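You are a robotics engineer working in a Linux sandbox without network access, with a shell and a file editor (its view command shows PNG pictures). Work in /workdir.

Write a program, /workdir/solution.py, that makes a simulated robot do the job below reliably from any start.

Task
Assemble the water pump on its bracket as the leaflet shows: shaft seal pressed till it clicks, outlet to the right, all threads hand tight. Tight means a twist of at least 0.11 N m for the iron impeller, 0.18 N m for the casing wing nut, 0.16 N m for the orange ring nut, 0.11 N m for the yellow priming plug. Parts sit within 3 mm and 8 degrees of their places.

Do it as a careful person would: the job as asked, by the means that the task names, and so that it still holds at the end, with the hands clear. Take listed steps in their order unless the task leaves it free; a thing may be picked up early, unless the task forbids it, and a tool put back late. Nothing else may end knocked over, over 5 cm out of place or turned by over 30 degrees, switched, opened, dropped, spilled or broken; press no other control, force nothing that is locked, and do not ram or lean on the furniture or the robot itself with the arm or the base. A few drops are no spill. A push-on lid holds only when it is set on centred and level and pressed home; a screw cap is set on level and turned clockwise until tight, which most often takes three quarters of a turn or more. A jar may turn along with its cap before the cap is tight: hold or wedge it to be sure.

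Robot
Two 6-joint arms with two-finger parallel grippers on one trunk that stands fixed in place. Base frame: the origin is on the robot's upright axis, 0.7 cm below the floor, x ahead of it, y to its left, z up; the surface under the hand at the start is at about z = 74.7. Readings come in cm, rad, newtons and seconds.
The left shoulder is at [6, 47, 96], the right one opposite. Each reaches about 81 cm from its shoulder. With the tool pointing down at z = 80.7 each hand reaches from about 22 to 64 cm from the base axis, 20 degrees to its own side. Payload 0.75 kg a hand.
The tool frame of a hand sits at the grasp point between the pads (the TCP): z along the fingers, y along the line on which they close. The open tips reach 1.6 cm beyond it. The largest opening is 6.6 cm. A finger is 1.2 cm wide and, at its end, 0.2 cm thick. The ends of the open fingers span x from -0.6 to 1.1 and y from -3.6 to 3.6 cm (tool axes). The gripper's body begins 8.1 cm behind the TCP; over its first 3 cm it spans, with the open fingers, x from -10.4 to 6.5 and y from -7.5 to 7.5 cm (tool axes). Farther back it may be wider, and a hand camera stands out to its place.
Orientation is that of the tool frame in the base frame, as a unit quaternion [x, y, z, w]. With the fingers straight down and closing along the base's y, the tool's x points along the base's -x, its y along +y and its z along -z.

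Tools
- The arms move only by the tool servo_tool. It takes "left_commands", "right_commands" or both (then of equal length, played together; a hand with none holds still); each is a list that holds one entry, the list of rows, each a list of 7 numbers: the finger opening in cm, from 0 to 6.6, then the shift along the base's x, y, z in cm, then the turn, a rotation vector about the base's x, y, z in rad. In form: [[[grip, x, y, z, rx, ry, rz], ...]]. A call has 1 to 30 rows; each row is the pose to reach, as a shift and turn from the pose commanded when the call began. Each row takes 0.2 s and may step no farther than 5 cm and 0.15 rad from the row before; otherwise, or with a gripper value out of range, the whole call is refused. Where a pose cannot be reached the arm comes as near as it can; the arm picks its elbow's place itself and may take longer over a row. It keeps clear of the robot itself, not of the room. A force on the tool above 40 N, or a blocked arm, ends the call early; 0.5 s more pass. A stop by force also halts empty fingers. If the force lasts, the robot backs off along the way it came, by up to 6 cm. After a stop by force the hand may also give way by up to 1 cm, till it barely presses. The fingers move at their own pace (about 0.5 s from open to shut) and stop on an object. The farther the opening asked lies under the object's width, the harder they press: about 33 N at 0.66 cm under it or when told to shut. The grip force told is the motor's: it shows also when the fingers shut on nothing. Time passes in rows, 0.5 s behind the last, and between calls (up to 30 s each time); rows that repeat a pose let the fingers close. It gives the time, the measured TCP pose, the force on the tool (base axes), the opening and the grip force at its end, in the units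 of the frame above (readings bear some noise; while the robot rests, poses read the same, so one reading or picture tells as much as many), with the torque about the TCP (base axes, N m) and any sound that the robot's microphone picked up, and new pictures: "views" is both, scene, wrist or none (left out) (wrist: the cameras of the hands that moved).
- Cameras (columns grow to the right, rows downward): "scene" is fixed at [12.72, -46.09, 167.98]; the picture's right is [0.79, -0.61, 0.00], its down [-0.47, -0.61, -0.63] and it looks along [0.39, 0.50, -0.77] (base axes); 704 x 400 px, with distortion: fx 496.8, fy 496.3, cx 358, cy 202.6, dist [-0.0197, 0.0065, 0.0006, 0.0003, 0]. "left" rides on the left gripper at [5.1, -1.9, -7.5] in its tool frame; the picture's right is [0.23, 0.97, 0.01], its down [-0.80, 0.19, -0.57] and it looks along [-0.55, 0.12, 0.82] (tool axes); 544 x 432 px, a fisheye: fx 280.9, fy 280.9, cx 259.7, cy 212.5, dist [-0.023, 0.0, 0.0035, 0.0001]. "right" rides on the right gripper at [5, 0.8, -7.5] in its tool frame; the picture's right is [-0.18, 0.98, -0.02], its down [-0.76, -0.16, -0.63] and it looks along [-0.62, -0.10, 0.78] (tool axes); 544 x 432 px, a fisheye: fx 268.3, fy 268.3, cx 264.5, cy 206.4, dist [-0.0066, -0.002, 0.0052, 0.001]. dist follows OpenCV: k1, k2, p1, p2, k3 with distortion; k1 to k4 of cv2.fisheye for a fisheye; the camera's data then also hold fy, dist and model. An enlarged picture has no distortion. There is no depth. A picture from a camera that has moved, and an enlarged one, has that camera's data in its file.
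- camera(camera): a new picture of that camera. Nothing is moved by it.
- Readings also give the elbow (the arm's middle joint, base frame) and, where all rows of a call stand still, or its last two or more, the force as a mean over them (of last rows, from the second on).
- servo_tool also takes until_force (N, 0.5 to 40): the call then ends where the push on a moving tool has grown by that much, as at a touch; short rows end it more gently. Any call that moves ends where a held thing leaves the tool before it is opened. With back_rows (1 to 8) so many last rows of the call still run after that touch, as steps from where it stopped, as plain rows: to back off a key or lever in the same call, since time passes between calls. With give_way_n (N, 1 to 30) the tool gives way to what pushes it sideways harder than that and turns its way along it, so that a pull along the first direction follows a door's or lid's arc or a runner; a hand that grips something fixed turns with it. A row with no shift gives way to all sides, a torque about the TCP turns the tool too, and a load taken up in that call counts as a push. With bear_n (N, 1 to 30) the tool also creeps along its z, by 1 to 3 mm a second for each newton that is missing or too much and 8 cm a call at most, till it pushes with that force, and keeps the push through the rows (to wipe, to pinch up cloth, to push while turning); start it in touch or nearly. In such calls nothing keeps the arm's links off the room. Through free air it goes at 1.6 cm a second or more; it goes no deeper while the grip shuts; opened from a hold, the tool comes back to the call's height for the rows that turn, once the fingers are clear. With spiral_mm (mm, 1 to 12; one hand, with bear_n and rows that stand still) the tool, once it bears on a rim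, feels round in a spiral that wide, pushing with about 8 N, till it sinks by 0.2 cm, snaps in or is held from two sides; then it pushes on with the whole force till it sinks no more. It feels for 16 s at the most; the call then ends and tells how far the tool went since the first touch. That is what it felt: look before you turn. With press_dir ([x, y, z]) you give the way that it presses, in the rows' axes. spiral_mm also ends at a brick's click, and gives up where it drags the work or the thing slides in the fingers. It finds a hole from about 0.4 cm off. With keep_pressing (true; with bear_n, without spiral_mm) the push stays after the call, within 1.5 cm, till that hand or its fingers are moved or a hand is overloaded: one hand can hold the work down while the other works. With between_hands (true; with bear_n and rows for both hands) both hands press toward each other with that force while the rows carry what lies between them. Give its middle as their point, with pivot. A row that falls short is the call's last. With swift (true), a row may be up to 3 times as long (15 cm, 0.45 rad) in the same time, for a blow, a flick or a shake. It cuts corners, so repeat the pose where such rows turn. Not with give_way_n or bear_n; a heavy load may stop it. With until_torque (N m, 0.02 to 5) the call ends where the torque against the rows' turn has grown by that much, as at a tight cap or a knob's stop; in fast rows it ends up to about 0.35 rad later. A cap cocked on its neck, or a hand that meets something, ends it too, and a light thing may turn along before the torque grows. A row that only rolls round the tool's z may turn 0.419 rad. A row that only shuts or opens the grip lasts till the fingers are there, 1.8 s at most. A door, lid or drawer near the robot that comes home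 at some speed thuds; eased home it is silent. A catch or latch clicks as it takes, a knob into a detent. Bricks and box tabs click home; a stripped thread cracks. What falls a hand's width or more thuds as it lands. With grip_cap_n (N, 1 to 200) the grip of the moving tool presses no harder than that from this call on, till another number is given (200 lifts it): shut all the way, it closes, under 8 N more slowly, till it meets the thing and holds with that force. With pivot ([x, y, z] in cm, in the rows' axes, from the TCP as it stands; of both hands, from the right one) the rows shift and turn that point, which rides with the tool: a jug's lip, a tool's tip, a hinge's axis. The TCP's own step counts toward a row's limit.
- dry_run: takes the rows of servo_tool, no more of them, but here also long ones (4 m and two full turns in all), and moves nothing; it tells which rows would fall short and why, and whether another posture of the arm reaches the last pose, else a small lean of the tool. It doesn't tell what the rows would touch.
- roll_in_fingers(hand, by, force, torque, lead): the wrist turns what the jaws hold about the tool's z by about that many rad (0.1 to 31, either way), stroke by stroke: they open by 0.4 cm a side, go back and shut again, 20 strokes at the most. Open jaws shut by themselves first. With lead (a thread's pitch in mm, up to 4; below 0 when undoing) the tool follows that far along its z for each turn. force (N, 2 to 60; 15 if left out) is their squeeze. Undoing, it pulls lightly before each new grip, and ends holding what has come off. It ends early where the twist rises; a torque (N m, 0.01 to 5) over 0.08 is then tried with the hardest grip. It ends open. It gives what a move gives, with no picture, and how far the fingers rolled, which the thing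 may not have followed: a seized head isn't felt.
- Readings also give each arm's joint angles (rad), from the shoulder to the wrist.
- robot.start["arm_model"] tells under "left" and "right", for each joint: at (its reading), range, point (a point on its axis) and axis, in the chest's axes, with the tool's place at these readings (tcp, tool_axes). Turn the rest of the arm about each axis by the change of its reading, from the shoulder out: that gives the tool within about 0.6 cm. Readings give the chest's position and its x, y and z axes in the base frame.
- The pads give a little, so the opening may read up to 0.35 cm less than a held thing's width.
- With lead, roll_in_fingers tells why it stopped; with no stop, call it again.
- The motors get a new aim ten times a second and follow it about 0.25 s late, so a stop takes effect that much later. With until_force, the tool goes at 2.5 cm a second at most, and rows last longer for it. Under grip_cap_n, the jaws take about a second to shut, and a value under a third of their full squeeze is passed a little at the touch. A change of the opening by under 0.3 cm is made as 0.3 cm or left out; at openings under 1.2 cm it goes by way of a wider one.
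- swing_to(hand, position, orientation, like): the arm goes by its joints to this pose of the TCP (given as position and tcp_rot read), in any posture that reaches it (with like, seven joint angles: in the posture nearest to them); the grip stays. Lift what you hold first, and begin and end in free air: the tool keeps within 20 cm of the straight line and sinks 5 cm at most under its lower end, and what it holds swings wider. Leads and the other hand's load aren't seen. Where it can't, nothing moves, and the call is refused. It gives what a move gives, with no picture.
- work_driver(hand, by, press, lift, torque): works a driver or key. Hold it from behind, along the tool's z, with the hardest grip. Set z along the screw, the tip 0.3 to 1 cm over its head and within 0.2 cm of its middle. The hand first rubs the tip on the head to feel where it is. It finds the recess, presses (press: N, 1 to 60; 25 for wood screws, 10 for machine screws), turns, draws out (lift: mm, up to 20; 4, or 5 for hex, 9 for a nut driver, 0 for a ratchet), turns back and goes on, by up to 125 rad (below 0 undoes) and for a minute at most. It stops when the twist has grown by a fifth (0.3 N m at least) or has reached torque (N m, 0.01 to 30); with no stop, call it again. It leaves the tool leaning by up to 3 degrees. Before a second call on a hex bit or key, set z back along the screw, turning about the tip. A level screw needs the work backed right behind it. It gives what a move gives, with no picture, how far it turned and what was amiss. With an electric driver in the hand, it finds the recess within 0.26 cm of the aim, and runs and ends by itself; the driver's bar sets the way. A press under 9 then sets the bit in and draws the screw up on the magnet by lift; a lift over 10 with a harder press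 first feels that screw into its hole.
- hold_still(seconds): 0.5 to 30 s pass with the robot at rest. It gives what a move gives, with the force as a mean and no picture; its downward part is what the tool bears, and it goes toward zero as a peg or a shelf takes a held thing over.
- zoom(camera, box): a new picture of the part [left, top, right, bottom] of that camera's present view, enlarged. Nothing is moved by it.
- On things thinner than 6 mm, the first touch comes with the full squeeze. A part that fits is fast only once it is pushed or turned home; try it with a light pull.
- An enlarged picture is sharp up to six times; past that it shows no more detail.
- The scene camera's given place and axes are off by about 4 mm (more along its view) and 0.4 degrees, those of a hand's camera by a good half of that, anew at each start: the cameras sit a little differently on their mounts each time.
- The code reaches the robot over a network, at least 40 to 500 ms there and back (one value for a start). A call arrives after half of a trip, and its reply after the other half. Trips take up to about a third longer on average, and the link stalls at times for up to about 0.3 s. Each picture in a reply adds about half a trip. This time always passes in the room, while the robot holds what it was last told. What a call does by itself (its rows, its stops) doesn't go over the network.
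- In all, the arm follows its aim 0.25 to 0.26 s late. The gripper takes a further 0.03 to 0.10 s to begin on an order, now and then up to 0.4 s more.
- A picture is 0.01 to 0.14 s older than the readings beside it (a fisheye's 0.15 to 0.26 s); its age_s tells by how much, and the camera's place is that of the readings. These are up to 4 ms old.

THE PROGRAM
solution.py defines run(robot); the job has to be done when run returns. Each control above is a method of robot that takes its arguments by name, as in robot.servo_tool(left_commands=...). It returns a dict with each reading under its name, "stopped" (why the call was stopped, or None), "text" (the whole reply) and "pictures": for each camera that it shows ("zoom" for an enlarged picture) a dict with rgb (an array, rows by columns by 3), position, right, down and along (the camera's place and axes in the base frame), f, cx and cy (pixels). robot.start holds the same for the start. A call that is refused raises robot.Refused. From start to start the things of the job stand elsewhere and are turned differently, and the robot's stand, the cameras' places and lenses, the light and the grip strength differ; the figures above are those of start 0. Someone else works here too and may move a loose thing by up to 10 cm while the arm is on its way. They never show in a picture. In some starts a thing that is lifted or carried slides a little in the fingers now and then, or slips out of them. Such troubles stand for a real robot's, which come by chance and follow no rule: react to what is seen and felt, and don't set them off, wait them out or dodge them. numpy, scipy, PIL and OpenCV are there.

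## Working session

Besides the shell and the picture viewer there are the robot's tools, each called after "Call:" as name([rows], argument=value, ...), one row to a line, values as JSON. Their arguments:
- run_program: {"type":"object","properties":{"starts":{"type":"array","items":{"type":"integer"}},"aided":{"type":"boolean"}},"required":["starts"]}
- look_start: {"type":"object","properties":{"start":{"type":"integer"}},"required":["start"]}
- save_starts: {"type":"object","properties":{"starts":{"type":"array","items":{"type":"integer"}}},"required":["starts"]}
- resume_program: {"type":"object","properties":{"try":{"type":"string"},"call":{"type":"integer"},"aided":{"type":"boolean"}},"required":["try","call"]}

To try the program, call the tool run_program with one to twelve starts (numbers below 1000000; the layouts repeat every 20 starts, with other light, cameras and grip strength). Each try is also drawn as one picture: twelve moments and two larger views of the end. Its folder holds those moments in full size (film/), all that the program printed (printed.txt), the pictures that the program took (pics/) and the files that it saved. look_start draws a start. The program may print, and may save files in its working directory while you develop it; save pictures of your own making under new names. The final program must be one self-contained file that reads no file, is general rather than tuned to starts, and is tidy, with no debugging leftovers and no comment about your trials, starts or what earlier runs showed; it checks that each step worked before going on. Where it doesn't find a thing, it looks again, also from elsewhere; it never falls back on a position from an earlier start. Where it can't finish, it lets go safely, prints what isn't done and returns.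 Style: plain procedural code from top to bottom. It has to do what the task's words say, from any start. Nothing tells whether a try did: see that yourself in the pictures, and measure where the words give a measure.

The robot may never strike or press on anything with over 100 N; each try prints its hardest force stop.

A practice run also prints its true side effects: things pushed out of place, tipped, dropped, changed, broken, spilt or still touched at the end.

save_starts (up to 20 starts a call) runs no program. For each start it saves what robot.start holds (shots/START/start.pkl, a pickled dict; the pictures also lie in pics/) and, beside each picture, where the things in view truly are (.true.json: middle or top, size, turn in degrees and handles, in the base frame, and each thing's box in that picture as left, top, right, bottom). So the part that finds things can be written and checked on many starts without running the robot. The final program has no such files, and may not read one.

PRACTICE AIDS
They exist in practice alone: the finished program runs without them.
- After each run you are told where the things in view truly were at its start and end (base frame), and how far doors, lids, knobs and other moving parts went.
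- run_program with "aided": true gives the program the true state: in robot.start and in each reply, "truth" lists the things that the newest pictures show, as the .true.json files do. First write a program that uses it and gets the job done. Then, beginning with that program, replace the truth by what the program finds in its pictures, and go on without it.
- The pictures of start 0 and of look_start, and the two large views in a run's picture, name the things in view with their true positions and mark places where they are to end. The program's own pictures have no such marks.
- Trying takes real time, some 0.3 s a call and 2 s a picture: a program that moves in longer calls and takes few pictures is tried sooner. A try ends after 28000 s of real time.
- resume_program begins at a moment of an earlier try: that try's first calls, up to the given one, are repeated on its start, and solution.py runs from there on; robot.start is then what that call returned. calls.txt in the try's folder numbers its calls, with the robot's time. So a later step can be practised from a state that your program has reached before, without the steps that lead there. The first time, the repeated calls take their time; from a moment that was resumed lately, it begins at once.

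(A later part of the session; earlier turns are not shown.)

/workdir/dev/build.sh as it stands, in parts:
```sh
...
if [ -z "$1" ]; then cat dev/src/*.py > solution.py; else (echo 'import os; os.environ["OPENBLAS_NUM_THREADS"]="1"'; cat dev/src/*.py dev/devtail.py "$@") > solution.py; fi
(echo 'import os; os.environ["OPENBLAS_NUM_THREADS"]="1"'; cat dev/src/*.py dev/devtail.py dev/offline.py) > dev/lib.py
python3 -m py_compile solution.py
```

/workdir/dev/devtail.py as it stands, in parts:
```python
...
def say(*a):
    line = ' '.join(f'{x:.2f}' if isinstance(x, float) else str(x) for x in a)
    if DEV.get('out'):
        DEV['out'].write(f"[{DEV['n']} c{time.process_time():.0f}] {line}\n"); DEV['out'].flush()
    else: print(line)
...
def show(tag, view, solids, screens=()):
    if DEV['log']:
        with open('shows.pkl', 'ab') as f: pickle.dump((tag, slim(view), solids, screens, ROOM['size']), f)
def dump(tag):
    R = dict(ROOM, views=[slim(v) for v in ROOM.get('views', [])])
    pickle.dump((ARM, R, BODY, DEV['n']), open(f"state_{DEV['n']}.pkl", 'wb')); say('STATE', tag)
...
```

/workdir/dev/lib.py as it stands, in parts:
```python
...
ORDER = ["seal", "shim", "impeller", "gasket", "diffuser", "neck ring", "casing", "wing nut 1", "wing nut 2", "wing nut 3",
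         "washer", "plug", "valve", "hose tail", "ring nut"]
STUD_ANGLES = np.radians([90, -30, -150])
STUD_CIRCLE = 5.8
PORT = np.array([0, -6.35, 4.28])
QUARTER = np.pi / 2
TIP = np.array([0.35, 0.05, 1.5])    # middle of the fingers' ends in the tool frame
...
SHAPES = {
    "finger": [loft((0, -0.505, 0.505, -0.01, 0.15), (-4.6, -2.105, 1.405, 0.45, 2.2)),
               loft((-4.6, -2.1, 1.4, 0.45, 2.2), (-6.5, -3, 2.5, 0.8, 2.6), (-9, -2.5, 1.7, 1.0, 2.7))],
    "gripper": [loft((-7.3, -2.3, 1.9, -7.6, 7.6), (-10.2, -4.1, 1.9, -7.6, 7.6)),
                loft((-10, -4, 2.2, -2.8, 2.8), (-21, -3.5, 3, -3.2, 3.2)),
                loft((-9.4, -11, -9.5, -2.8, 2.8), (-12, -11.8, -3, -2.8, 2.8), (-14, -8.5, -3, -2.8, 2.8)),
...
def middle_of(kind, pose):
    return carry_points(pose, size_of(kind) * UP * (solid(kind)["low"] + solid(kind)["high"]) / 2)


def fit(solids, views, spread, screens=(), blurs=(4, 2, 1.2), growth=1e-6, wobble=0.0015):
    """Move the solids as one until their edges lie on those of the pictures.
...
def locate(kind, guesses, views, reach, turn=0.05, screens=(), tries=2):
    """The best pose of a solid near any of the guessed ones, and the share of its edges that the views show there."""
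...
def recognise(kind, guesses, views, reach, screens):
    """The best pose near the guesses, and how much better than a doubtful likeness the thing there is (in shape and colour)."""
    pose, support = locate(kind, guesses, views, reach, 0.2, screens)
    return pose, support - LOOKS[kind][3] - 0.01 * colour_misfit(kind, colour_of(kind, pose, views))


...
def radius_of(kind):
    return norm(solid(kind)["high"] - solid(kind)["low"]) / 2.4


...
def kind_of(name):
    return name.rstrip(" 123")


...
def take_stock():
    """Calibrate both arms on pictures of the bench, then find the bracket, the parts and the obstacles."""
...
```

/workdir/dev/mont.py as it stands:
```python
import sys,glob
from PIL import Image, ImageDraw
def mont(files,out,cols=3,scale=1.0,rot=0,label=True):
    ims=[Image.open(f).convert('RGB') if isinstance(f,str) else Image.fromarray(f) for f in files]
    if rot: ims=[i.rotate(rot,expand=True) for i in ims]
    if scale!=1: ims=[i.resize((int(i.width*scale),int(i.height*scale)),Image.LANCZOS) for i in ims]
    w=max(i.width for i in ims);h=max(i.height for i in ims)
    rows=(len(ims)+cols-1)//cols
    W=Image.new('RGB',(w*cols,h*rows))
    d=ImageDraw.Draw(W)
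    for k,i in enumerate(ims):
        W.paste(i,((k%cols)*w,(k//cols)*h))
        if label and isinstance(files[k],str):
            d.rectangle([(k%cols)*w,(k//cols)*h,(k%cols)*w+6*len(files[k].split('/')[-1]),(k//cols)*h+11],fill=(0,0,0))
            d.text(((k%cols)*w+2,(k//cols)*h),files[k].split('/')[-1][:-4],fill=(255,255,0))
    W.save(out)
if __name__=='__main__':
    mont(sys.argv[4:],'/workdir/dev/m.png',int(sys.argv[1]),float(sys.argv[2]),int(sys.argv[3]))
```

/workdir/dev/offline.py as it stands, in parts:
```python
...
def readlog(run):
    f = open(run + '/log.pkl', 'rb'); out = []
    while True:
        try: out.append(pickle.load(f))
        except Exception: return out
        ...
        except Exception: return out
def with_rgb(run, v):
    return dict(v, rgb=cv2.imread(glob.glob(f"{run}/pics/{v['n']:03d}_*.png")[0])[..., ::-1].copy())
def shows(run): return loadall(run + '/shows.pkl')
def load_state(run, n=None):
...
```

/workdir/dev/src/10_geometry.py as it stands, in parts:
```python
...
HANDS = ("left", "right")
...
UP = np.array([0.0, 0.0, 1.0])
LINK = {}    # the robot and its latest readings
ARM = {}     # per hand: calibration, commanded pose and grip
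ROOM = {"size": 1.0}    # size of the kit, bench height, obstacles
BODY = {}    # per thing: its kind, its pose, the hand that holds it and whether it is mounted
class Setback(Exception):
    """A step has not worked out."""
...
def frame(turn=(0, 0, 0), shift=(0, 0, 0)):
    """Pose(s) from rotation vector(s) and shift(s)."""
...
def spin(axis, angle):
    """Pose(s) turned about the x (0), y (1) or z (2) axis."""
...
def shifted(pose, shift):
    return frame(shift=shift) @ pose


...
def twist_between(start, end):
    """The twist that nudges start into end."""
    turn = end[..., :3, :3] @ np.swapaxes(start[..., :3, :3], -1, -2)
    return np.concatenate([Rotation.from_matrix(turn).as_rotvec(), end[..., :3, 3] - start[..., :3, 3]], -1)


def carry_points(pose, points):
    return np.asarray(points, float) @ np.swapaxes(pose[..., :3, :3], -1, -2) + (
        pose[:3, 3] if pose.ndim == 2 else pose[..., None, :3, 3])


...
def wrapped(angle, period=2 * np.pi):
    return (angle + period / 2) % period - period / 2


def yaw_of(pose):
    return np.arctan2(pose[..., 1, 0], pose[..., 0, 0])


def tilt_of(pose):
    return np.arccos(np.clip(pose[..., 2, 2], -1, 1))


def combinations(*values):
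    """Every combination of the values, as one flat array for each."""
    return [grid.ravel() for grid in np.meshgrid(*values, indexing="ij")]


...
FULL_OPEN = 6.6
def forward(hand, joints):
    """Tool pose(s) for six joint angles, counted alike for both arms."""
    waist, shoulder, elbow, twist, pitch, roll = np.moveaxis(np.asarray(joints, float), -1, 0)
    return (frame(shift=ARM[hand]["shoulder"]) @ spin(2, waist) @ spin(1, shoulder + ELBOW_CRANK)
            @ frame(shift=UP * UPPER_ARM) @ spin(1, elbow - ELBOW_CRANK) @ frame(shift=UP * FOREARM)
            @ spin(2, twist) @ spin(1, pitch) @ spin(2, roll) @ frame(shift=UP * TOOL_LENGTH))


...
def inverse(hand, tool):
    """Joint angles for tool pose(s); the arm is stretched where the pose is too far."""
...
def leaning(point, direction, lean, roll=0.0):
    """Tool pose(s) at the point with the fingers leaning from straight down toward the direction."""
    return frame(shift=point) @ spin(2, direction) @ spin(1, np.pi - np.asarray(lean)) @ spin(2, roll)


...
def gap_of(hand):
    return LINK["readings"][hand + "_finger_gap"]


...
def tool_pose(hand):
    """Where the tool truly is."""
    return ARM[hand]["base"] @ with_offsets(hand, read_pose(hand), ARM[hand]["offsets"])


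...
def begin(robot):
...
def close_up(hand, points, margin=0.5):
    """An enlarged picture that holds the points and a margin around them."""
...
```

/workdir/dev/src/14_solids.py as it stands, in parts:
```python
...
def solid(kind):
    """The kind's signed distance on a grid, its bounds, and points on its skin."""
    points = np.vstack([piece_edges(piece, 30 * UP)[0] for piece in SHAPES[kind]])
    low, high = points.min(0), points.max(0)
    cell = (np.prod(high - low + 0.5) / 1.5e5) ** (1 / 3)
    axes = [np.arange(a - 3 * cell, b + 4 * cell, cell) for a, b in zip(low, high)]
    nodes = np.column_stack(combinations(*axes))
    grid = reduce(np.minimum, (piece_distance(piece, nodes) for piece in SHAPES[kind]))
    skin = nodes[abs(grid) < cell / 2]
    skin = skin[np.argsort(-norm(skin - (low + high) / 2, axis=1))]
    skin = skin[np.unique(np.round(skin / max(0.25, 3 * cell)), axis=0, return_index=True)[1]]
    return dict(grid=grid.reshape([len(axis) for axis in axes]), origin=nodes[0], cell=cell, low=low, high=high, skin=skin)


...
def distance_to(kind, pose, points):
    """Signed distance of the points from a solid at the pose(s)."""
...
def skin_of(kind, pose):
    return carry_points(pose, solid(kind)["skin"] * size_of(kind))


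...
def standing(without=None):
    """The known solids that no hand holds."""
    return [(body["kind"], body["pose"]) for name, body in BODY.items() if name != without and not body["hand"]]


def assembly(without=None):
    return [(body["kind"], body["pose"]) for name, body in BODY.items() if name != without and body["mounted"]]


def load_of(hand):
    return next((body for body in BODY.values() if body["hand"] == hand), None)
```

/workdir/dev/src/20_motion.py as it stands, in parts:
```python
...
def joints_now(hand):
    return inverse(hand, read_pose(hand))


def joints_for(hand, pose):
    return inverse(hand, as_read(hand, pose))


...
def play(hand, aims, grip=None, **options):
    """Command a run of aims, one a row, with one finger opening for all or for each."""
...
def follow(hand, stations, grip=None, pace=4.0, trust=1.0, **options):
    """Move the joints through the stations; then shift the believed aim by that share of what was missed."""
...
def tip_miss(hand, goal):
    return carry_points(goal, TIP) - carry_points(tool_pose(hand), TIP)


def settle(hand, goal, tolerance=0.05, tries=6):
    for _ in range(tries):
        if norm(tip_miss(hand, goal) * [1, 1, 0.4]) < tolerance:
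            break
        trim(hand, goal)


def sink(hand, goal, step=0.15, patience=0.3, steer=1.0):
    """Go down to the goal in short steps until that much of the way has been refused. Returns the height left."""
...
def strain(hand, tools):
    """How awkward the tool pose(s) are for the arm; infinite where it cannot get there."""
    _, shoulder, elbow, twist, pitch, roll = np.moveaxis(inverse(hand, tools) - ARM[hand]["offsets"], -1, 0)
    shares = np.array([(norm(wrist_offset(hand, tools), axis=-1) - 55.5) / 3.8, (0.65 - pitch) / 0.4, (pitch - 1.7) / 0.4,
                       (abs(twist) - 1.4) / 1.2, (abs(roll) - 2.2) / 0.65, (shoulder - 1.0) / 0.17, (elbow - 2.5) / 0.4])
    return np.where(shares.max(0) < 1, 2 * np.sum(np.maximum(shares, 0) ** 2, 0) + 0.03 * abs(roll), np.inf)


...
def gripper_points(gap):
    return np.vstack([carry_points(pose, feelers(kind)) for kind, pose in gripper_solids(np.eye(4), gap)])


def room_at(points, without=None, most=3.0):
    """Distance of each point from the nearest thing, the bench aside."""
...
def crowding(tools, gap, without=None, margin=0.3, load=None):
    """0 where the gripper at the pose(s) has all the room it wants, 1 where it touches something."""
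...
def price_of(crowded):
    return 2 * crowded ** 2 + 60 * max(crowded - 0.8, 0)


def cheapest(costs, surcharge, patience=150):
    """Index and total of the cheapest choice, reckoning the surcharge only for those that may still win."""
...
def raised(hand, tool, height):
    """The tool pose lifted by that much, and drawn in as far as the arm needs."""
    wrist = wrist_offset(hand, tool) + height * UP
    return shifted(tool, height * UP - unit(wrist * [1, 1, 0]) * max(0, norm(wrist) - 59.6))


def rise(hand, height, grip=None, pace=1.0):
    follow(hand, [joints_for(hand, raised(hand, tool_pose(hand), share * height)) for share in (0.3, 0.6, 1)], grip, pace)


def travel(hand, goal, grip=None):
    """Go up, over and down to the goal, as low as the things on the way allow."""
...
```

View /workdir/dev/m.png

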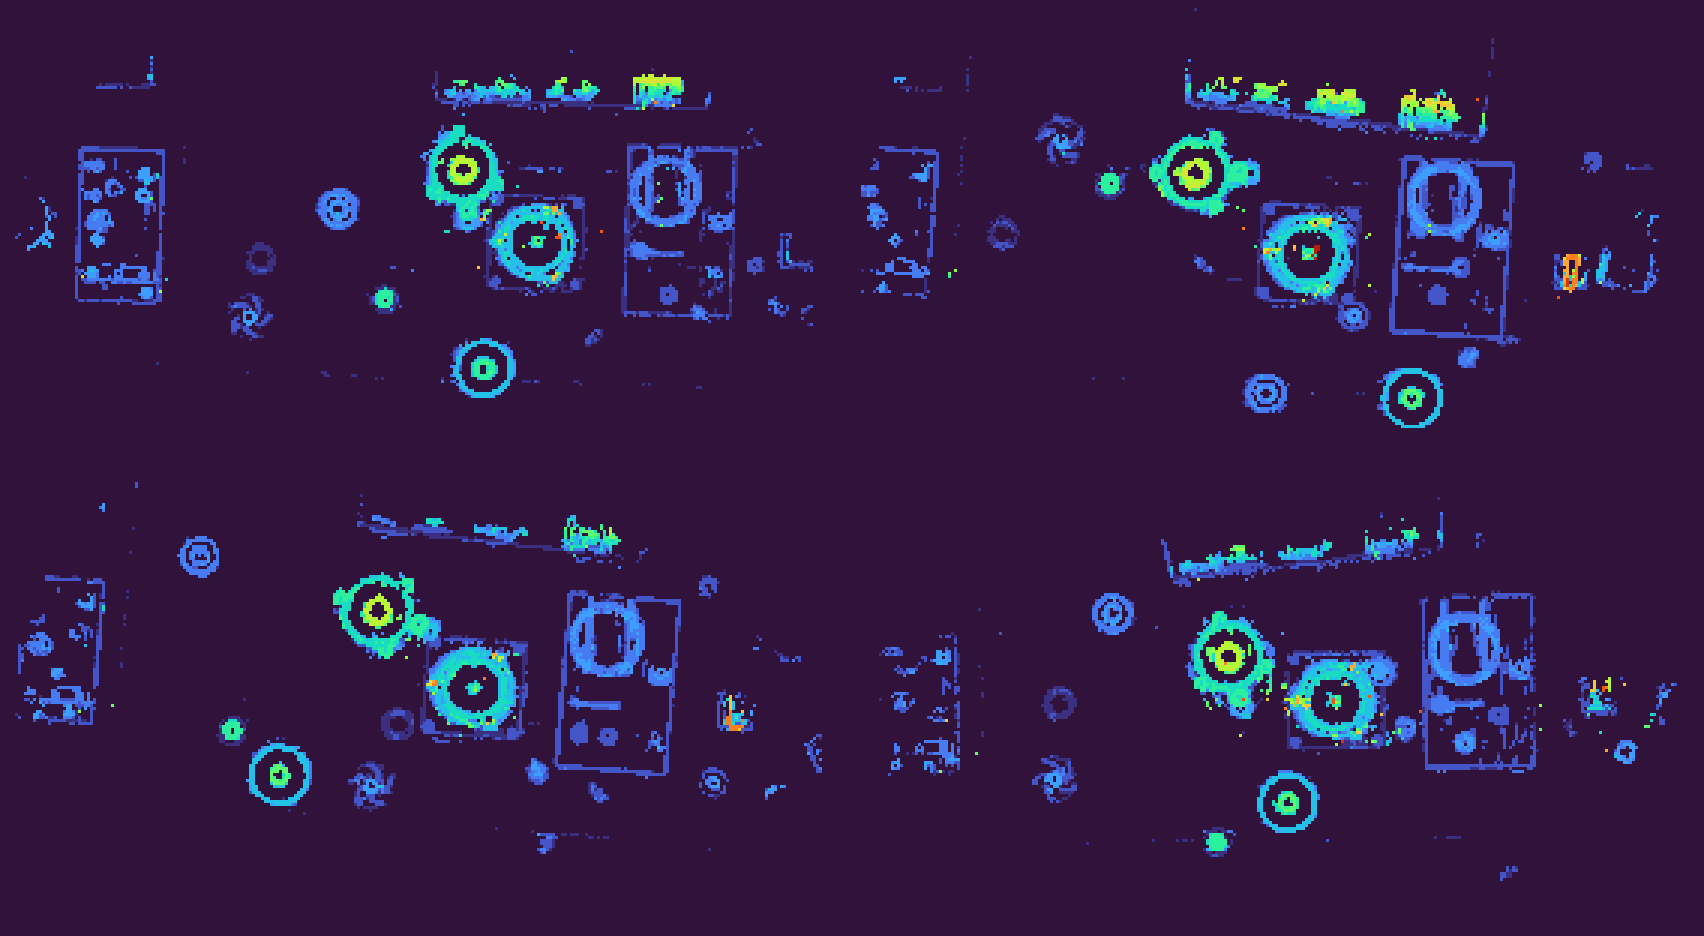

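```bash
cd /workdir/runs/014_start103; ls pics | grep png | tr '\n' ' '; grep -n -e camera -e zoom calls.txt | cut -d: -f1 | tr '\n' ' '
```

```text
000_left.png 000_right.png 000_scene.png 005_left.png 008_left.png 012_left.png 016_left.png 019_left.png 023_left.png 027_left.png 030_left.png 035_left.png 039_left.png 043_left.png 047_left.png 051_left.png 054_left.png 058_left.png 062_left.png 066_left.png 070_left.png 074_left.png 079_right.png 083_right.png 086_right.png 090_right.png 093_right.png 097_right.png 100_right.png 104_right.png 109_right.png 112_right.png 116_right.png 119_right.png 123_right.png 126_right.png 130_right.png 133_right.png 137_right.png 140_right.png 144_right.png 149_zoom.png 150_left.png 153_zoom.png 154_left.png 157_zoom.png 158_left.png 163_zoom.png 164_right.png 167_zoom.png 168_right.png 172_zoom.png 173_right.png 4 7 10 13 16 19 22 25 29 32 35 38 41 44 47 50 53 56 59 63 66 69 72 75 78 81 84 88 91 94 97 100 103 106 109 112 115 118 122 123 126 127 130 131 135 136 139 140 143 144 
```

```bash
cd /workdir/dev; python3 - <<'E'
p='offline.py'; s=open(p).read()
i=s.index('def with_rgb'); j=s.index('def shows')
s=s[:i]+'''@cache
def picmap(run):
    ns = [x[0] for x in readlog(run)[1:] if x[3]['pictures']]
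    files = sorted(glob.glob(run + '/pics/*.png'), key=lambda p: int(p.split('/')[-1].split('_')[0]))
    return dict(zip(ns, files[-len(ns):]))
def with_rgb(run, v):
    return dict(v, rgb=cv2.imread(picmap(run)[v['n']])[..., ::-1].copy())
'''+s[j:]
open(p,'w').write(s)
E
./b e5; python3 t9.py
```

```text
['96956', '96020', '46720']
load [29, 30] ['132136', '132136', '81064'] 1
feat [52, 54] ['211504', '159168', '104524'] 4
tr [53, 72] ['211504', '164172', '107140'] 6
ba [53, 138] ['261128', '193484', '135264'] 9
br [93, 160] ['301616', '301616', '240172'] 11
edges [93, 155] ['301680', '301680', '240172'] 21
pl [197, 223] ['363528', '363528', '301700'] 39
```

View /workdir/dev/m.png

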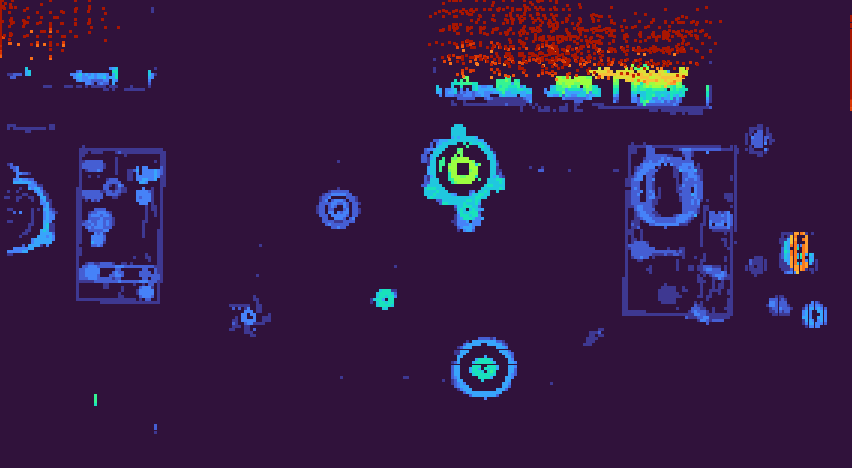

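```bash
cd /workdir/dev; sed -i 's/origin=nodes\[0\], cell/origin=low - 3 * cell, cell/' src/14_solids.py
cat > src/40_plan.py <<'E'


# ---------------------------------------------------------------- choosing grips

ALL_ROUND = np.arange(24) * np.pi / 12
ENDWISE, CROSSWISE = np.array([0, np.pi]), np.array([QUARTER, -QUARTER])


def pinch(height, width, depth, floor, directions=ALL_ROUND, price=0.0, aside=0.0, tipped=0.0):
    """A way to hold a part: at that height and width, that deep between the fingers, which stay above the floor."""
    return dict(height=height, width=width, depth=depth, floor=floor, directions=directions, price=price, aside=aside, tipped=tipped)


PINCHES = {
    "seal": [pinch(0.7, 2.45, 0.4, 0.15)],
    "shim": [pinch(0.1, 2.23, 0.1, -0.01)],
    "impeller": [pinch(2.05, 1.92, 0.45, 1.48)],
    "gasket": [pinch(0.15, 0.6, 0.15, -0.01, aside=side) for side in (4.9, -4.9)],
    "diffuser": [pinch(4.2, 3.04, 0.6, 3.4)],
    "neck ring": [pinch(0.28, 4.3, 0.2, 0.04)],
    "casing": [pinch(5.7, 4.0, 0.8, 4.5)],
    "wing nut": [pinch(0.6, 1.2, 0.3, 0.15, np.add.outer(ENDWISE, [-0.2, 0, 0.2]).ravel()),
                 pinch(1.05, 2.85, 0.55, 0.2, CROSSWISE, 0.5), pinch(1.05, 2.85, 0.08, 0.2, CROSSWISE, 2.0)],
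    "washer": [pinch(0.125, 2.2, 0.125, -0.01)],
    "plug": [pinch(2.25, 0.5, 0.5, 1.6, ENDWISE), pinch(2.5, 0.5, 0.3, 1.6, ENDWISE, 1.0), pinch(1.28, 2.25, 0.4, -1, price=2.0),
             pinch(1.43, 2.85, 0.3, -1, ENDWISE, 3.0, tipped=QUARTER)],
    "valve": [pinch(1.7, 1.58, 0.45, 1.15)],
    "hose tail": [pinch(3.2, 2.4, 0.8, 0.6)],
    "ring nut": [pinch(1.1, 5.16, 0.6, 0.3)],
}


@cache
def grips_of(kind):
    """Tool poses in the part's own frame, the widths that they hold, and how poor they are."""
    size, found = ROOM["size"], []
    for way in PINCHES[kind]:
        direction, lean = combinations(way["directions"], np.r_[-3.1:-1.25:0.2, -1.2:1.25:0.1, 1.3:3.2:0.2])
        sine, cosine = abs(np.sin(lean)), np.maximum(np.cos(lean), 0)
        over = way["depth"] * cosine + 0.5 * sine - (way["height"] - way["floor"])
        back = np.maximum(over, 0) / (way["depth"] * cosine + 0.3 * sine + 1e-6)
        spot = TIP + np.c_[0.3 * back * np.sign(lean), np.full(len(lean), way["aside"] * size), way["depth"] * (back - 1)]
        tools = frame([way["tipped"], 0, 0], UP * way["height"] * size) @ leaning(0 * UP, direction, lean) @ frame(shift=-spot)
        points = gripper_points(way["width"] * size + 0.2)
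        fits = (back < 1.05) & (distance_to(kind, np.eye(4), carry_points(tools, points[points[:, 2] > -4][::2])).min(1) > -0.02)
        found.append((tools[fits], np.full(fits.sum(), way["width"] * size), way["price"] + 0.5 * back[fits] ** 2))
    return [np.concatenate(column) for column in zip(*found)]


def grip_costs(hand, kind, pose):
    """For each grip on the part at that pose, how awkward it is, the things around it aside."""
    tools = pose @ grips_of(kind)[0]
    floor = max(ROOM["bench"], min(skin_of(kind, pose)[:, 2].min(), ROOM["bench"] + 1))
    corners = np.vstack([piece["corners"].reshape(-1, 3) for piece in SHAPES["gripper"]])
    fine = ((tools[:, 2, 2] < -0.3) & (abs(tools[:, 2, 1]) < 0.45) & (carry_points(tools, corners)[..., 2].min(1) > floor + 0.5)
            & (carry_points(tools, TIP + [[0.5, 0, 0], [-0.5, 0, 0]])[..., 2].min(1) > skin_of(kind, pose)[:, 2].min() - 0.1))
    costs = np.full(len(tools), np.inf)
    costs[fine] = strain(hand, tools[fine]) + 1.5 * np.arccos(-tools[fine, 2, 2].clip(-1)) ** 2 + 12 * tools[fine, 2, 1] ** 2
    return costs


def free_spots(name):
    """Empty places on the bench that both hands reach."""
    spots = np.column_stack(combinations(np.arange(27, 43, 1.5), np.arange(-15, 15.1, 1.5), [ROOM["bench"] + 1]))
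    merit = np.minimum(room_at(spots, name, 14) - radius_of(kind_of(name)), 7) - 0.2 * norm(spots[:, :2] - [33, 0], axis=1)
    return spots[merit.argmax()] - UP


def resting_poses(name):
    """Poses in which the part can be set down on an empty place, to be taken anew."""
    kind, pose = BODY[name]["kind"], BODY[name]["pose"]
    lies = [frame(shift=-middle_of(kind, pose)) @ pose] * bool(tilt_of(pose) > 0.8) + [np.eye(4)] * (kind != "plug")
    return np.concatenate([frame(np.outer(ALL_ROUND[::2], UP), free_spots(name) - UP * skin_of(kind, lie)[:, 2].min()) @ lie
                           for lie in lies or [np.eye(4)]])


def plan_carry(name, seats):
    """The hand, the grip and the goal for the part's next move: a seat, or a stop on the bench on the way there."""
    kind, pose = BODY[name]["kind"], BODY[name]["pose"]
    tools, widths, prices = grips_of(kind)
    goals = np.concatenate([seats, resting_poses(name)])
    taking = np.array([grip_costs(hand, kind, pose) for hand in HANDS]) + prices
    giving = np.array([[grip_costs(hand, kind, goal) for hand in HANDS] for goal in goals])
    known = {}

    def cramped(place, grip):
        tool = place @ tools[grip]
        key = (np.round(tool, 2) + 0.0).tobytes(), widths[grip]
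        if key not in known:
            known[key] = price_of(crowding(shifted(tool, np.outer([0, 1.2, 2.5], UP)), widths[grip] + 0.8, name))
        return known[key]

    onward = np.zeros(len(goals))
    for stop in range(len(seats), len(goals)):
        onward[stop] = 3 + cheapest(giving[:len(seats)] + giving[stop] + prices, lambda seat, _, grip: cramped(seats[seat], grip), 12)[1]
    index, cost = cheapest(giving + taking + onward[:, None, None],
                           lambda goal, _, grip: cramped(pose, grip) + (cramped(pose, grip) < 20 and cramped(goals[goal], grip)), 3000)
    say('plan', name, index, cost, 'checks', len(known))
    if cost > 40:
        raise Setback(f"no grip reaches the {name}")
    goal, side, grip = index
    return HANDS[side], tools[grip], widths[grip], goals[goal], goal < len(seats)
E
cat > src/45_handle.py <<'E'


# ---------------------------------------------------------------- taking and setting down

def squeeze(hand, opening, **options):
    return play(hand, [ARM[hand]["aim"]] * 2, opening, **options)


def same_turn(kind, pose, like):
    """The pose turned about the part's own axis, as far as that changes nothing, to be nearest the other one."""
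    turn = inv(pose) @ like
    angle = np.arctan2(turn[1, 0] - turn[0, 1], turn[0, 0] + turn[1, 1])
    period = {"casing": 2 * np.pi, "wing nut": np.pi, "plug": np.pi}.get(kind, 1e-6)
    return pose @ spin(2, angle - wrapped(angle, period))


def sight(hand, name, reach):
    """Measure anew where the loose part lies. False if it is not there."""
    body = BODY[name]
    view = close_up(hand, middle_of(body["kind"], body["pose"]), radius_of(body["kind"]) + reach + 0.2)
    pose, likeness = recognise(body["kind"], body["pose"], [view], [reach, reach, 0.12], standing(name))
    say('sight', name, twist_between(body['pose'], pose) * [57, 57, 57, 10, 10, 10], likeness); show('sight', view, [(body['kind'], pose)], standing(name))
    body["pose"] = same_turn(body["kind"], pose, body["pose"])
    return likeness > -0.15


def levelled(pose):
    """The pose stood upright if it nearly is."""
    return frame(UP * yaw_of(pose), pose[:3, 3]) if tilt_of(pose) < 0.08 else pose


def take(hand, name, grip, width):
    """Go to the part, grip it and lift it."""
    body = BODY[name]
    opening = min(width + 1.0, FULL_OPEN)
    above = skin_of(body["kind"], body["pose"])[:, 2].max() - carry_points(body["pose"] @ grip, TIP)[2] + 0.6
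    travel(hand, raised(hand, levelled(body["pose"]) @ grip, above + 1.2), opening)
    for reach, height in ((0.8, above), (0.25, min(above, 0.45))):
        if not sight(hand, name, reach):
            raise Setback(f"the {name} is not where it was")
        goal = levelled(body["pose"]) @ grip
        sink(hand, shifted(goal, height * UP), 0.5)
        settle(hand, shifted(goal, height * UP), 0.08)
    thin = solid(body["kind"])["high"][2] < 0.6
    left = sink(hand, shifted(goal, -0.15 * thin * UP), 0.2, 0.15)
    say('at grip', left, tip_miss(hand, goal) * 10)
    squeeze(hand, 0, grip_cap_n=SQUEEZE.get(body["kind"], 200))
    body.update(hand=hand, held=inv(tool_pose(hand)) @ levelled(body["pose"]))
    say('gap', gap_of(hand), width, LINK['readings'][hand + '_gripper_force'])
    watch(hand)
    rise(hand, 2.5)
    watch(hand)


SQUEEZE = {"neck ring": 4}


def watch(hand, seat=None):
    """Measure how the part sits in the fingers and, given its seat, where that is from this posture."""
    body = load_of(hand)
    kind, pose = body["kind"], tool_pose(hand) @ body["held"]
    points = skin_of(kind, pose) if seat is None else np.vstack([skin_of(kind, pose), skin_of(kind, seat)])
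    view = close_up(hand, points, 0.5 if seat is None else 1.0)
    found, support = locate(kind, pose, [view], [0.2, 0.2, 0.2], 0.1, assembly())
    move, support, _ = fit([(kind, found)], [view], np.repeat([0.05, 0.1], 3), assembly(), (2, 1.2))
    found = same_turn(kind, move @ found, pose)
    change = twist_between(body['held'], inv(tool_pose(hand)) @ found) * [57, 57, 57, 10, 10, 10]
    body.update(pose=found, held=inv(tool_pose(hand)) @ found)
    show('watch', view, [(kind, found)], assembly())
    if seat is None:
        say('watch', change, support)
        return None
    sway, sure, _ = fit(assembly(), [view], np.repeat([0.001, 0.08], 3), [(kind, found)], (6, 3, 1.5))
    show('watch', view, assembly() and [(k, sway @ p) for k, p in assembly()], [(kind, found)])
    say('watch', change, support, 'sway', twist_between(seat, sway @ seat)[3:] * 10, sure, 'off', twist_between(sway @ seat, found) * [57, 57, 57, 10, 10, 10])
    return sway @ seat


def let_go(hand, extra=0.8):
    body = load_of(hand)
    if body:
        body.update(hand=None, pose=tool_pose(hand) @ body["held"])
    squeeze(hand, gap_of(hand) + 0.3 + extra, grip_cap_n=200)


def insert(hand, seat, entry, enough):
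    """Lower the held part over its guide, which begins that far above the seat, to that height or lower."""
    body = load_of(hand)

    def tool_for(height):
        return shifted(seen, height * UP) @ inv(body["held"])

    seen = seat
    travel(hand, raised(hand, tool_for(0), entry + 1.5))
    for attempt in range(5):
        seen = watch(hand, seat)
        follow(hand, joints_for(hand, tool_for(entry + 0.7)), pace=1.0)
        sink(hand, tool_for(entry + 0.3), 0.3)
        seen = watch(hand, seat)
        settle(hand, tool_for(entry + 0.15), 0.04)
        say('aligned', tip_miss(hand, tool_for(entry)) * 10)
        left = sink(hand, tool_for(max(entry - 0.35, 0)), 0.12, steer=0.5)
        say('entered', tip_miss(hand, tool_for(entry)) * 10, LINK['readings'][hand + '_contact_force'])
        if left < 0.1:
            sink(hand, tool_for(-0.2), 0.25, steer=0.2)
        say('down', tip_miss(hand, tool_for(0)) * 10, LINK['readings'][hand + '_contact_force'])
        seen = watch(hand, seat)
        if (body["pose"] - seen)[2, 3] < enough:
            return True
        follow(hand, joints_for(hand, shifted(tool_pose(hand), UP * (entry + 1.2 - (body["pose"] - seen)[2, 3]))), pace=1.0)
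    return False


STIFFNESS = np.array([43.0, 265, 600, 600, 600, 600])    # of the joints, in N m per rad


def push(hand, force):
    """Shift the aim so that the finger tips bear that much more on what they touch."""
    arm, joints, tip = ARM[hand], joints_now(hand), frame(shift=TIP)
    levers = twist_between(forward(hand, joints) @ tip, forward(hand, joints + 1e-4 * np.eye(6)) @ tip)[:, 3:] / 1e-2
    return play(hand, forward(hand, inverse(hand, arm["aim"]) + np.outer([0.5, 1, 1, 1], levers @ force / STIFFNESS)))


def seats_of(name):
    """The poses in which the part may end."""
    kind = kind_of(name)
    place = UP * SEATS[kind][0] + (PORT * [1, 1, 0] if kind in ("washer", "plug") else 0)
    if kind == "wing nut":
        place = carry_points(spin(2, STUD_ANGLES[int(name[-1]) - 1]), place + [STUD_CIRCLE, 0, 0])
    return BODY["bracket"]["pose"] @ frame(np.outer([0] if kind == "casing" else ALL_ROUND, UP), place * ROOM["size"])


# per kind: height of its seat over the flange, and how far above the seat it first meets its guide
SEATS = {"seal": (0, 2.5), "shim": (1.16, 1.34), "impeller": (1.36, 1.14), "gasket": (0, 0.4), "diffuser": (0, 0.4),
         "neck ring": (3.2, 1.77), "casing": (0.3, 5.7), "wing nut": (4.6, 1.4), "washer": (4.58, 0.1), "plug": (3.75, 1.08),
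         "valve": (6.31, 0.72), "hose tail": (7.33, 1.25), "ring nut": (5.96, 4.03)}
E
cat > e6.py <<'E'
def tail(r): return r['text'].split('\n')[-1][:150] if not r['text'].split('\n')[-1].startswith('chest') else ''
def experiment(robot):
    begin(robot)
    try: take_stock()
    finally: dump('stock')
    print('missing', set(ORDER) - set(BODY))
    for name in ('seal', 'shim', 'impeller'):
        hand, grip, width, goal, final = plan_carry(name, seats_of(name))
        take(hand, name, grip, width)
        ok = insert(hand, goal, SEATS[name][1] * ROOM['size'], SEATS[name][1] - 0.3)
        dump(name + ' held')
        if name == 'impeller' or not ok: break
        if name == 'seal':
            aim = ARM[hand]['aim']; a = tool_pose(hand)
            for i in range(12):
                r = push(hand, -3.5 * UP)
                say('push', tip_miss(hand, a) * -10, r[hand + '_contact_force'], tail(r))
                if 'click' in r['text'] or r['stopped']: break
            play(hand, aim); watch(hand, goal)
        let_go(hand); rise(hand, 3); sight(hand, name, 0.3)
        say('seated', twist_between(goal, BODY[name]['pose']) * [57, 57, 57, 10, 10, 10])
        BODY[name].update(mounted=True, pose=goal)
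E
./b e6
```

```text
(no output)
```

Call:
run_program(starts=[0])

```text
start 0: the program ran to its end; ended at 526 s after 373 calls; force stops 1, the hardest at 40 N; side effects: wp impeller is still touched; picture: runs/015_start0/film.png
truly, at the start (base frame, cm): brass shim middle [49.9, -13.3, 76.5], turned -85.0 degrees; cream diffuser middle [32.5, 10.5, 77.1], turned -14.0 degrees; red neck ring middle [24.3, 22.1, 75.0]; large casing gasket middle [59.7, -16.6, 76.6], turned -84.0 degrees; blue pump casing middle [57.8, 22.4, 78.0], turned -81.0 degrees; check valve middle [66.8, -36.0, 75.8], turned 68.0 degrees; grey hose tail middle [55.2, 40.3, 76.9], turned -66.0 degrees; green plug washer middle [46.4, -20.4, 75.8], turned -61.0 degrees; shaft seal middle [61.8, -25.5, 76.2], turned 6.0 degrees; iron impeller middle [42.5, 22.3, 76.0], turned -14.0 degrees; casing wing nut middle [36.0, -6.1, 75.4], turned 39.0 degrees; casing wing nut middle [38.0, -1.1, 75.4], turned 82.0 degrees; casing wing nut middle [37.4, -15.2, 75.4], turned 139.0 degrees; orange ring nut middle [39.5, 36.5, 75.7], turned 112.0 degrees; yellow priming plug middle [73.9, -21.5, 75.8], turned -130.0 degrees; yellow tee spanner middle [54.2, -37.1, 79.9], turned 8.0 degrees
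truly, at the end (base frame, cm): brass shim middle [48.6, 2.0, 79.1], turned -136.0 degrees; cream diffuser middle [32.5, 10.5, 77.1], turned -14.0 degrees; red neck ring middle [24.3, 22.1, 75.0]; large casing gasket middle [59.7, -16.6, 76.6], turned -84.0 degrees; blue pump casing middle [57.8, 22.4, 78.0], turned -81.0 degrees; check valve middle [66.8, -36.0, 75.8], turned 68.0 degrees; grey hose tail middle [55.2, 40.3, 76.9], turned -66.0 degrees; green plug washer middle [46.4, -20.4, 75.8], turned -61.0 degrees; shaft seal middle [48.5, 2.0, 78.5], turned 65.0 degrees; iron impeller middle [48.5, 2.0, 81.1], turned -78.0 degrees; casing wing nut middle [36.0, -6.1, 75.4], turned 39.0 degrees; casing wing nut middle [38.0, -1.1, 75.4], turned 82.0 degrees; casing wing nut middle [37.4, -15.2, 75.4], turned 139.0 degrees; orange ring nut middle [39.5, 36.5, 75.7], turned 112.0 degrees; yellow priming plug middle [73.9, -21.5, 75.8], turned -130.0 degrees; water pump leaflet middle [76.4, 13.8, 88.3], turned -84.0 degrees
missing {'neck ring'}
real 435 cpu 73 pics 95 mem 329
```

```bash
cd /workdir; cat runs/015_start0/out.txt | sed 's/  */ /g'
```

```text
[144 c18] left reg [ 0.05 0.1 -0. -0.6 0.16 0.14] [ 0.18 -0.19]
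[144 c18] right reg [-0.04 0.05 0. 0.6 -0.16 -0.14] [ 0.18 -0.19]
[148 c34] inspect casing [58.14 24. 0.18] tilt 0.28 0.09
[151 c36] inspect diffuser [33.14 10.85 0.21] tilt 0.38 0.16
[155 c38] inspect gasket [ 60.53 -16.19 1.89] tilt 0.20 -0.05
[159 c40] inspect impeller [42.99 22.68 0.18] tilt 0.45 0.07
[162 c41] inspect ring nut [40.04 36.83 0.21] tilt 0.95 0.09
[165 c42] inspect neck ring [24.9 22.67 0.68] tilt 1.87 -0.09
[168 c46] inspect hose tail [55.55 40.73 0.27] tilt 0.13 0.12
[172 c48] inspect valve [ 67.75 -35.62 -0.01] tilt 0.15 0.12
[175 c50] inspect washer [ 47.11 -20.13 1.19] tilt 0.14 0.09
[178 c51] inspect seal [ 62.68 -25.09 0.97] tilt 0.96 0.06
[181 c56] inspect plug [ 74.02 -22.11 0.97] tilt 89.80 0.25
[184 c57] inspect shim [ 50.75 -13. 1.7 ] tilt 0.33 0.11
[187 c58] inspect wing nut 1 [36.74 -5.79 0.06] tilt 0.57 0.19
[190 c60] inspect wing nut 2 [ 38.26 -14.87 0.1 ] tilt 0.37 0.18
[193 c61] inspect wing nut 3 [38.72 -0.83 0.04] tilt 0.45 0.20
[197 c62] inspect neck ring [24.87 22.69 0.65] tilt 1.58 -0.09
[200 c63] inspect neck ring [24.89 22.69 0.68] tilt 1.66 -0.10
[203 c65] inspect neck ring [24.88 22.69 0.69] tilt 1.68 -0.10
[203 c69] STATE stock
[203 c70] plan seal (np.int64(3), np.int64(1), np.int64(27)) 1.80 checks 69
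[206 c70] sight seal [ 0.27 -0.62 -0.04 0.74 -0.1 -0.56] 0.04
[208 c70] sight seal [ 0.27 -0.23 -0.18 1.08 1.23 0.92] -0.03
[218 c70] at grip 0.07 [-0.97 -2.36 -0.72]
[219 c70] gap 2.28 2.39 33.10
[220 c70] watch [ 0.14 0.48 -0.08 2.37 1.81 -0.86] 0.57
[222 c70] watch [-0.02 -0.02 0.01 0.01 0.02 -0.04] 0.55
[224 c70] watch [-0.09 0.01 0.05 -0.04 -0. 0.16] 0.69 sway [-0.23 0.05 -1.44] 0.53 off [ 0.19 0.8 0.3 0.62 -2.15 39.82]
[227 c70] watch [ 0.02 -0.03 -0.01 -0.01 0.01 -0.06] 0.67 sway [-0.06 0.09 -0.13] 0.52 off [-0.24 -0.08 -0.46 0.28 -1.36 26.53]
[233 c70] aligned [-2.1 0.56 -2.01]
[240 c70] entered [-0.28 0.04 3.29] [-0.3, -0.3, 3.4]
[251 c70] down [-0.37 -0.78 -0.78] [-10.7, -10.5, 10.0]
[252 c70] watch [ 0.01 0.43 -0. 0.15 -0.02 -0.04] 0.57 sway [ 0.25 0.53 -0.37] 0.40 off [ 0.32 -0.08 0.27 0.03 0.25 0.93]
[252 c70] STATE seal held
[253 c70] push [-0.25 -0.53 -1.15] [-11.4, -13.4, 13.1] heard: snap
[254 c70] push [-0.09 -0.33 -1.16] [-16.3, -17.5, 18.7] 
[255 c70] push [-0.02 -0.35 -1.21] [-13.3, -14.8, 21.1] 
[256 c70] push [ 0.12 -0.35 -1.39] [-5.5, -7.4, 24.2] 
[257 c70] push [ 0.56 0.14 -2.08] [-14.2, -15.9, 25.5] 
[258 c70] push [ 0.72 0.27 -2.33] [-9.6, -10.6, 29.4] 
[259 c70] push [ 0.81 0.26 -2.45] [-16.8, -18.8, 30.6] 
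[260 c70] push [ 0.46 0.46 -2.57] [-4.1, -3.5, 1.7] stopped in row 4 (right hand): the force on the tool passed its limit at 40 N (the readings are from after the stop); the commanded pose is now the me
[262 c70] watch [-0.34 1.05 0.19 0.18 0.04 -1.81] 0.59 sway [ 0.22 0.59 -0.34] 0.37 off [-0.59 0.67 0.34 -0.19 -0.23 -0.07]
[265 c71] sight seal [-0. -0.06 -0.04 0.1 -0.4 0.06] -0.01
[265 c71] seated [-0.57 0.59 0.36 0.13 -0.04 -0.35]
[265 c71] plan shim (np.int64(20), np.int64(1), np.int64(109)) 1.86 checks 49
[267 c71] sight shim [ 0.5 0.15 -0.07 -0.75 1.02 -2.2 ] 0.15
[277 c71] sight shim [ 0.13 0.12 0.07 0.1 -0.42 2.21] 0.15
[281 c71] at grip 0.02 [-0.27 -0.14 1.26]
[282 c71] gap 2.01 2.18 33.10
[283 c71] watch [-0.52 -0.16 0.28 -0.12 0.08 0.13] 0.73
[285 c71] watch [ 0.01 0.09 -0.01 0.01 0. -0.02] 0.73
[287 c71] watch [ 0.08 -0.06 -0.04 -0.06 -0.02 0.23] 0.72 sway [ 0. 0.01 -1.37] 0.54 off [-2.17 -0.22 0.19 3. -1.57 24.72]
[291 c71] watch [-0.03 -0.06 0.02 -0.03 -0.02 0.07] 0.72 sway [ 0.22 0.09 -0.69] 0.54 off [ 0.84 -0.07 0.18 -0.16 -1.68 15.29]
[297 c71] aligned [0.41 0.86 0.33]
[301 c71] entered [ 0.12 -0.09 4.06] [10.3, 15.2, -3.3]
[306 c71] down [-0.65 -0.84 -2.71] [6.2, 10.6, 4.9]
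[307 c71] watch [-0.01 0.27 0. 0.25 0.06 -0.52] 0.67 sway [ 0.1 0.12 -0.17] 0.47 off [ 2.63 -1.38 1.57 0.37 0.63 2.39]
[307 c71] STATE shim held
[310 c71] sight shim [-2.63 1.43 0.06 0.33 0.67 -1.32] 0.09
[310 c71] seated [0.03 0.09 1.58 0.81 1.42 0.9 ]
[310 c72] plan impeller (np.int64(19), np.int64(0), np.int64(48)) 0.49 checks 2
[313 c72] sight impeller [ 0.45 -0.14 -0.05 -0.24 -0.68 -0.75] 0.04
[319 c72] sight impeller [ 0.11 0.06 -0.1 -0.21 0.03 0.39] 0.04
[329 c72] at grip 0.05 [-0.3 0.54 -0.54]
[330 c72] gap 1.77 1.88 32.60
[331 c72] watch [-0.48 -1.05 0.15 -0.22 -0.05 -0.36] 0.64
[333 c72] watch [ 0.22 0.25 -0.06 0.05 -0.07 0.02] 0.65
[335 c72] watch [-0. -0.02 0. -0.02 0.02 0.08] 0.62 sway [ 0.01 0.24 -0.13] 0.57 off [ 0.1 2.33 0.13 4.29 0.93 18.88]
[341 c72] watch [-0.01 0.01 0. -0.02 0.01 0. ] 0.63 sway [-0.07 0.32 -0.48] 0.60 off [-0.6 -0.92 -0.25 -0.29 -0.6 13.04]
[347 c72] aligned [ 1.38 -1.66 -1.16]
[350 c72] entered [-0.44 0.45 -1.48] [8.3, -8.6, -3.7]
[350 c72] down [ -0.44 0.45 -12.62] [8.3, -8.6, -3.7]
[351 c72] watch [-0.01 -0.05 0. -0.03 -0.01 -0.01] 0.62 sway [0.06 0.18 0.37] 0.58 off [-1.07 -1.36 0.31 0.69 -0.62 11.77]
[353 c72] watch [ 0.05 -0.04 -0.02 -0.02 -0.01 0.01] 0.63 sway [-0.14 0.4 0.25] 0.59 off [-1.35 -1.49 0.42 0.69 -1.74 22.52]
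[356 c72] watch [-0.01 0.08 0. 0.01 -0.01 0.02] 0.63 sway [ 0.32 -0.01 0.55] 0.59 off [ 0.43 -0. -0.05 -2.03 0.56 13.8 ]
[362 c73] aligned [-0.47 -0.4 -2.25]
[369 c73] entered [ 0.16 -0. 3.16] [-4.5, 4.9, 1.9]
[372 c73] down [ 0.25 -0.38 -6.4 ] [0.0, 0.7, 11.8]
[373 c73] watch [-0.18 -0.78 0.05 0.03 0.07 -0.09] 0.63 sway [0.5 0.16 0.28] 0.59 off [-0.34 -0.63 0.03 -0.41 0.34 6.74]
[373 c73] STATE impeller held
```

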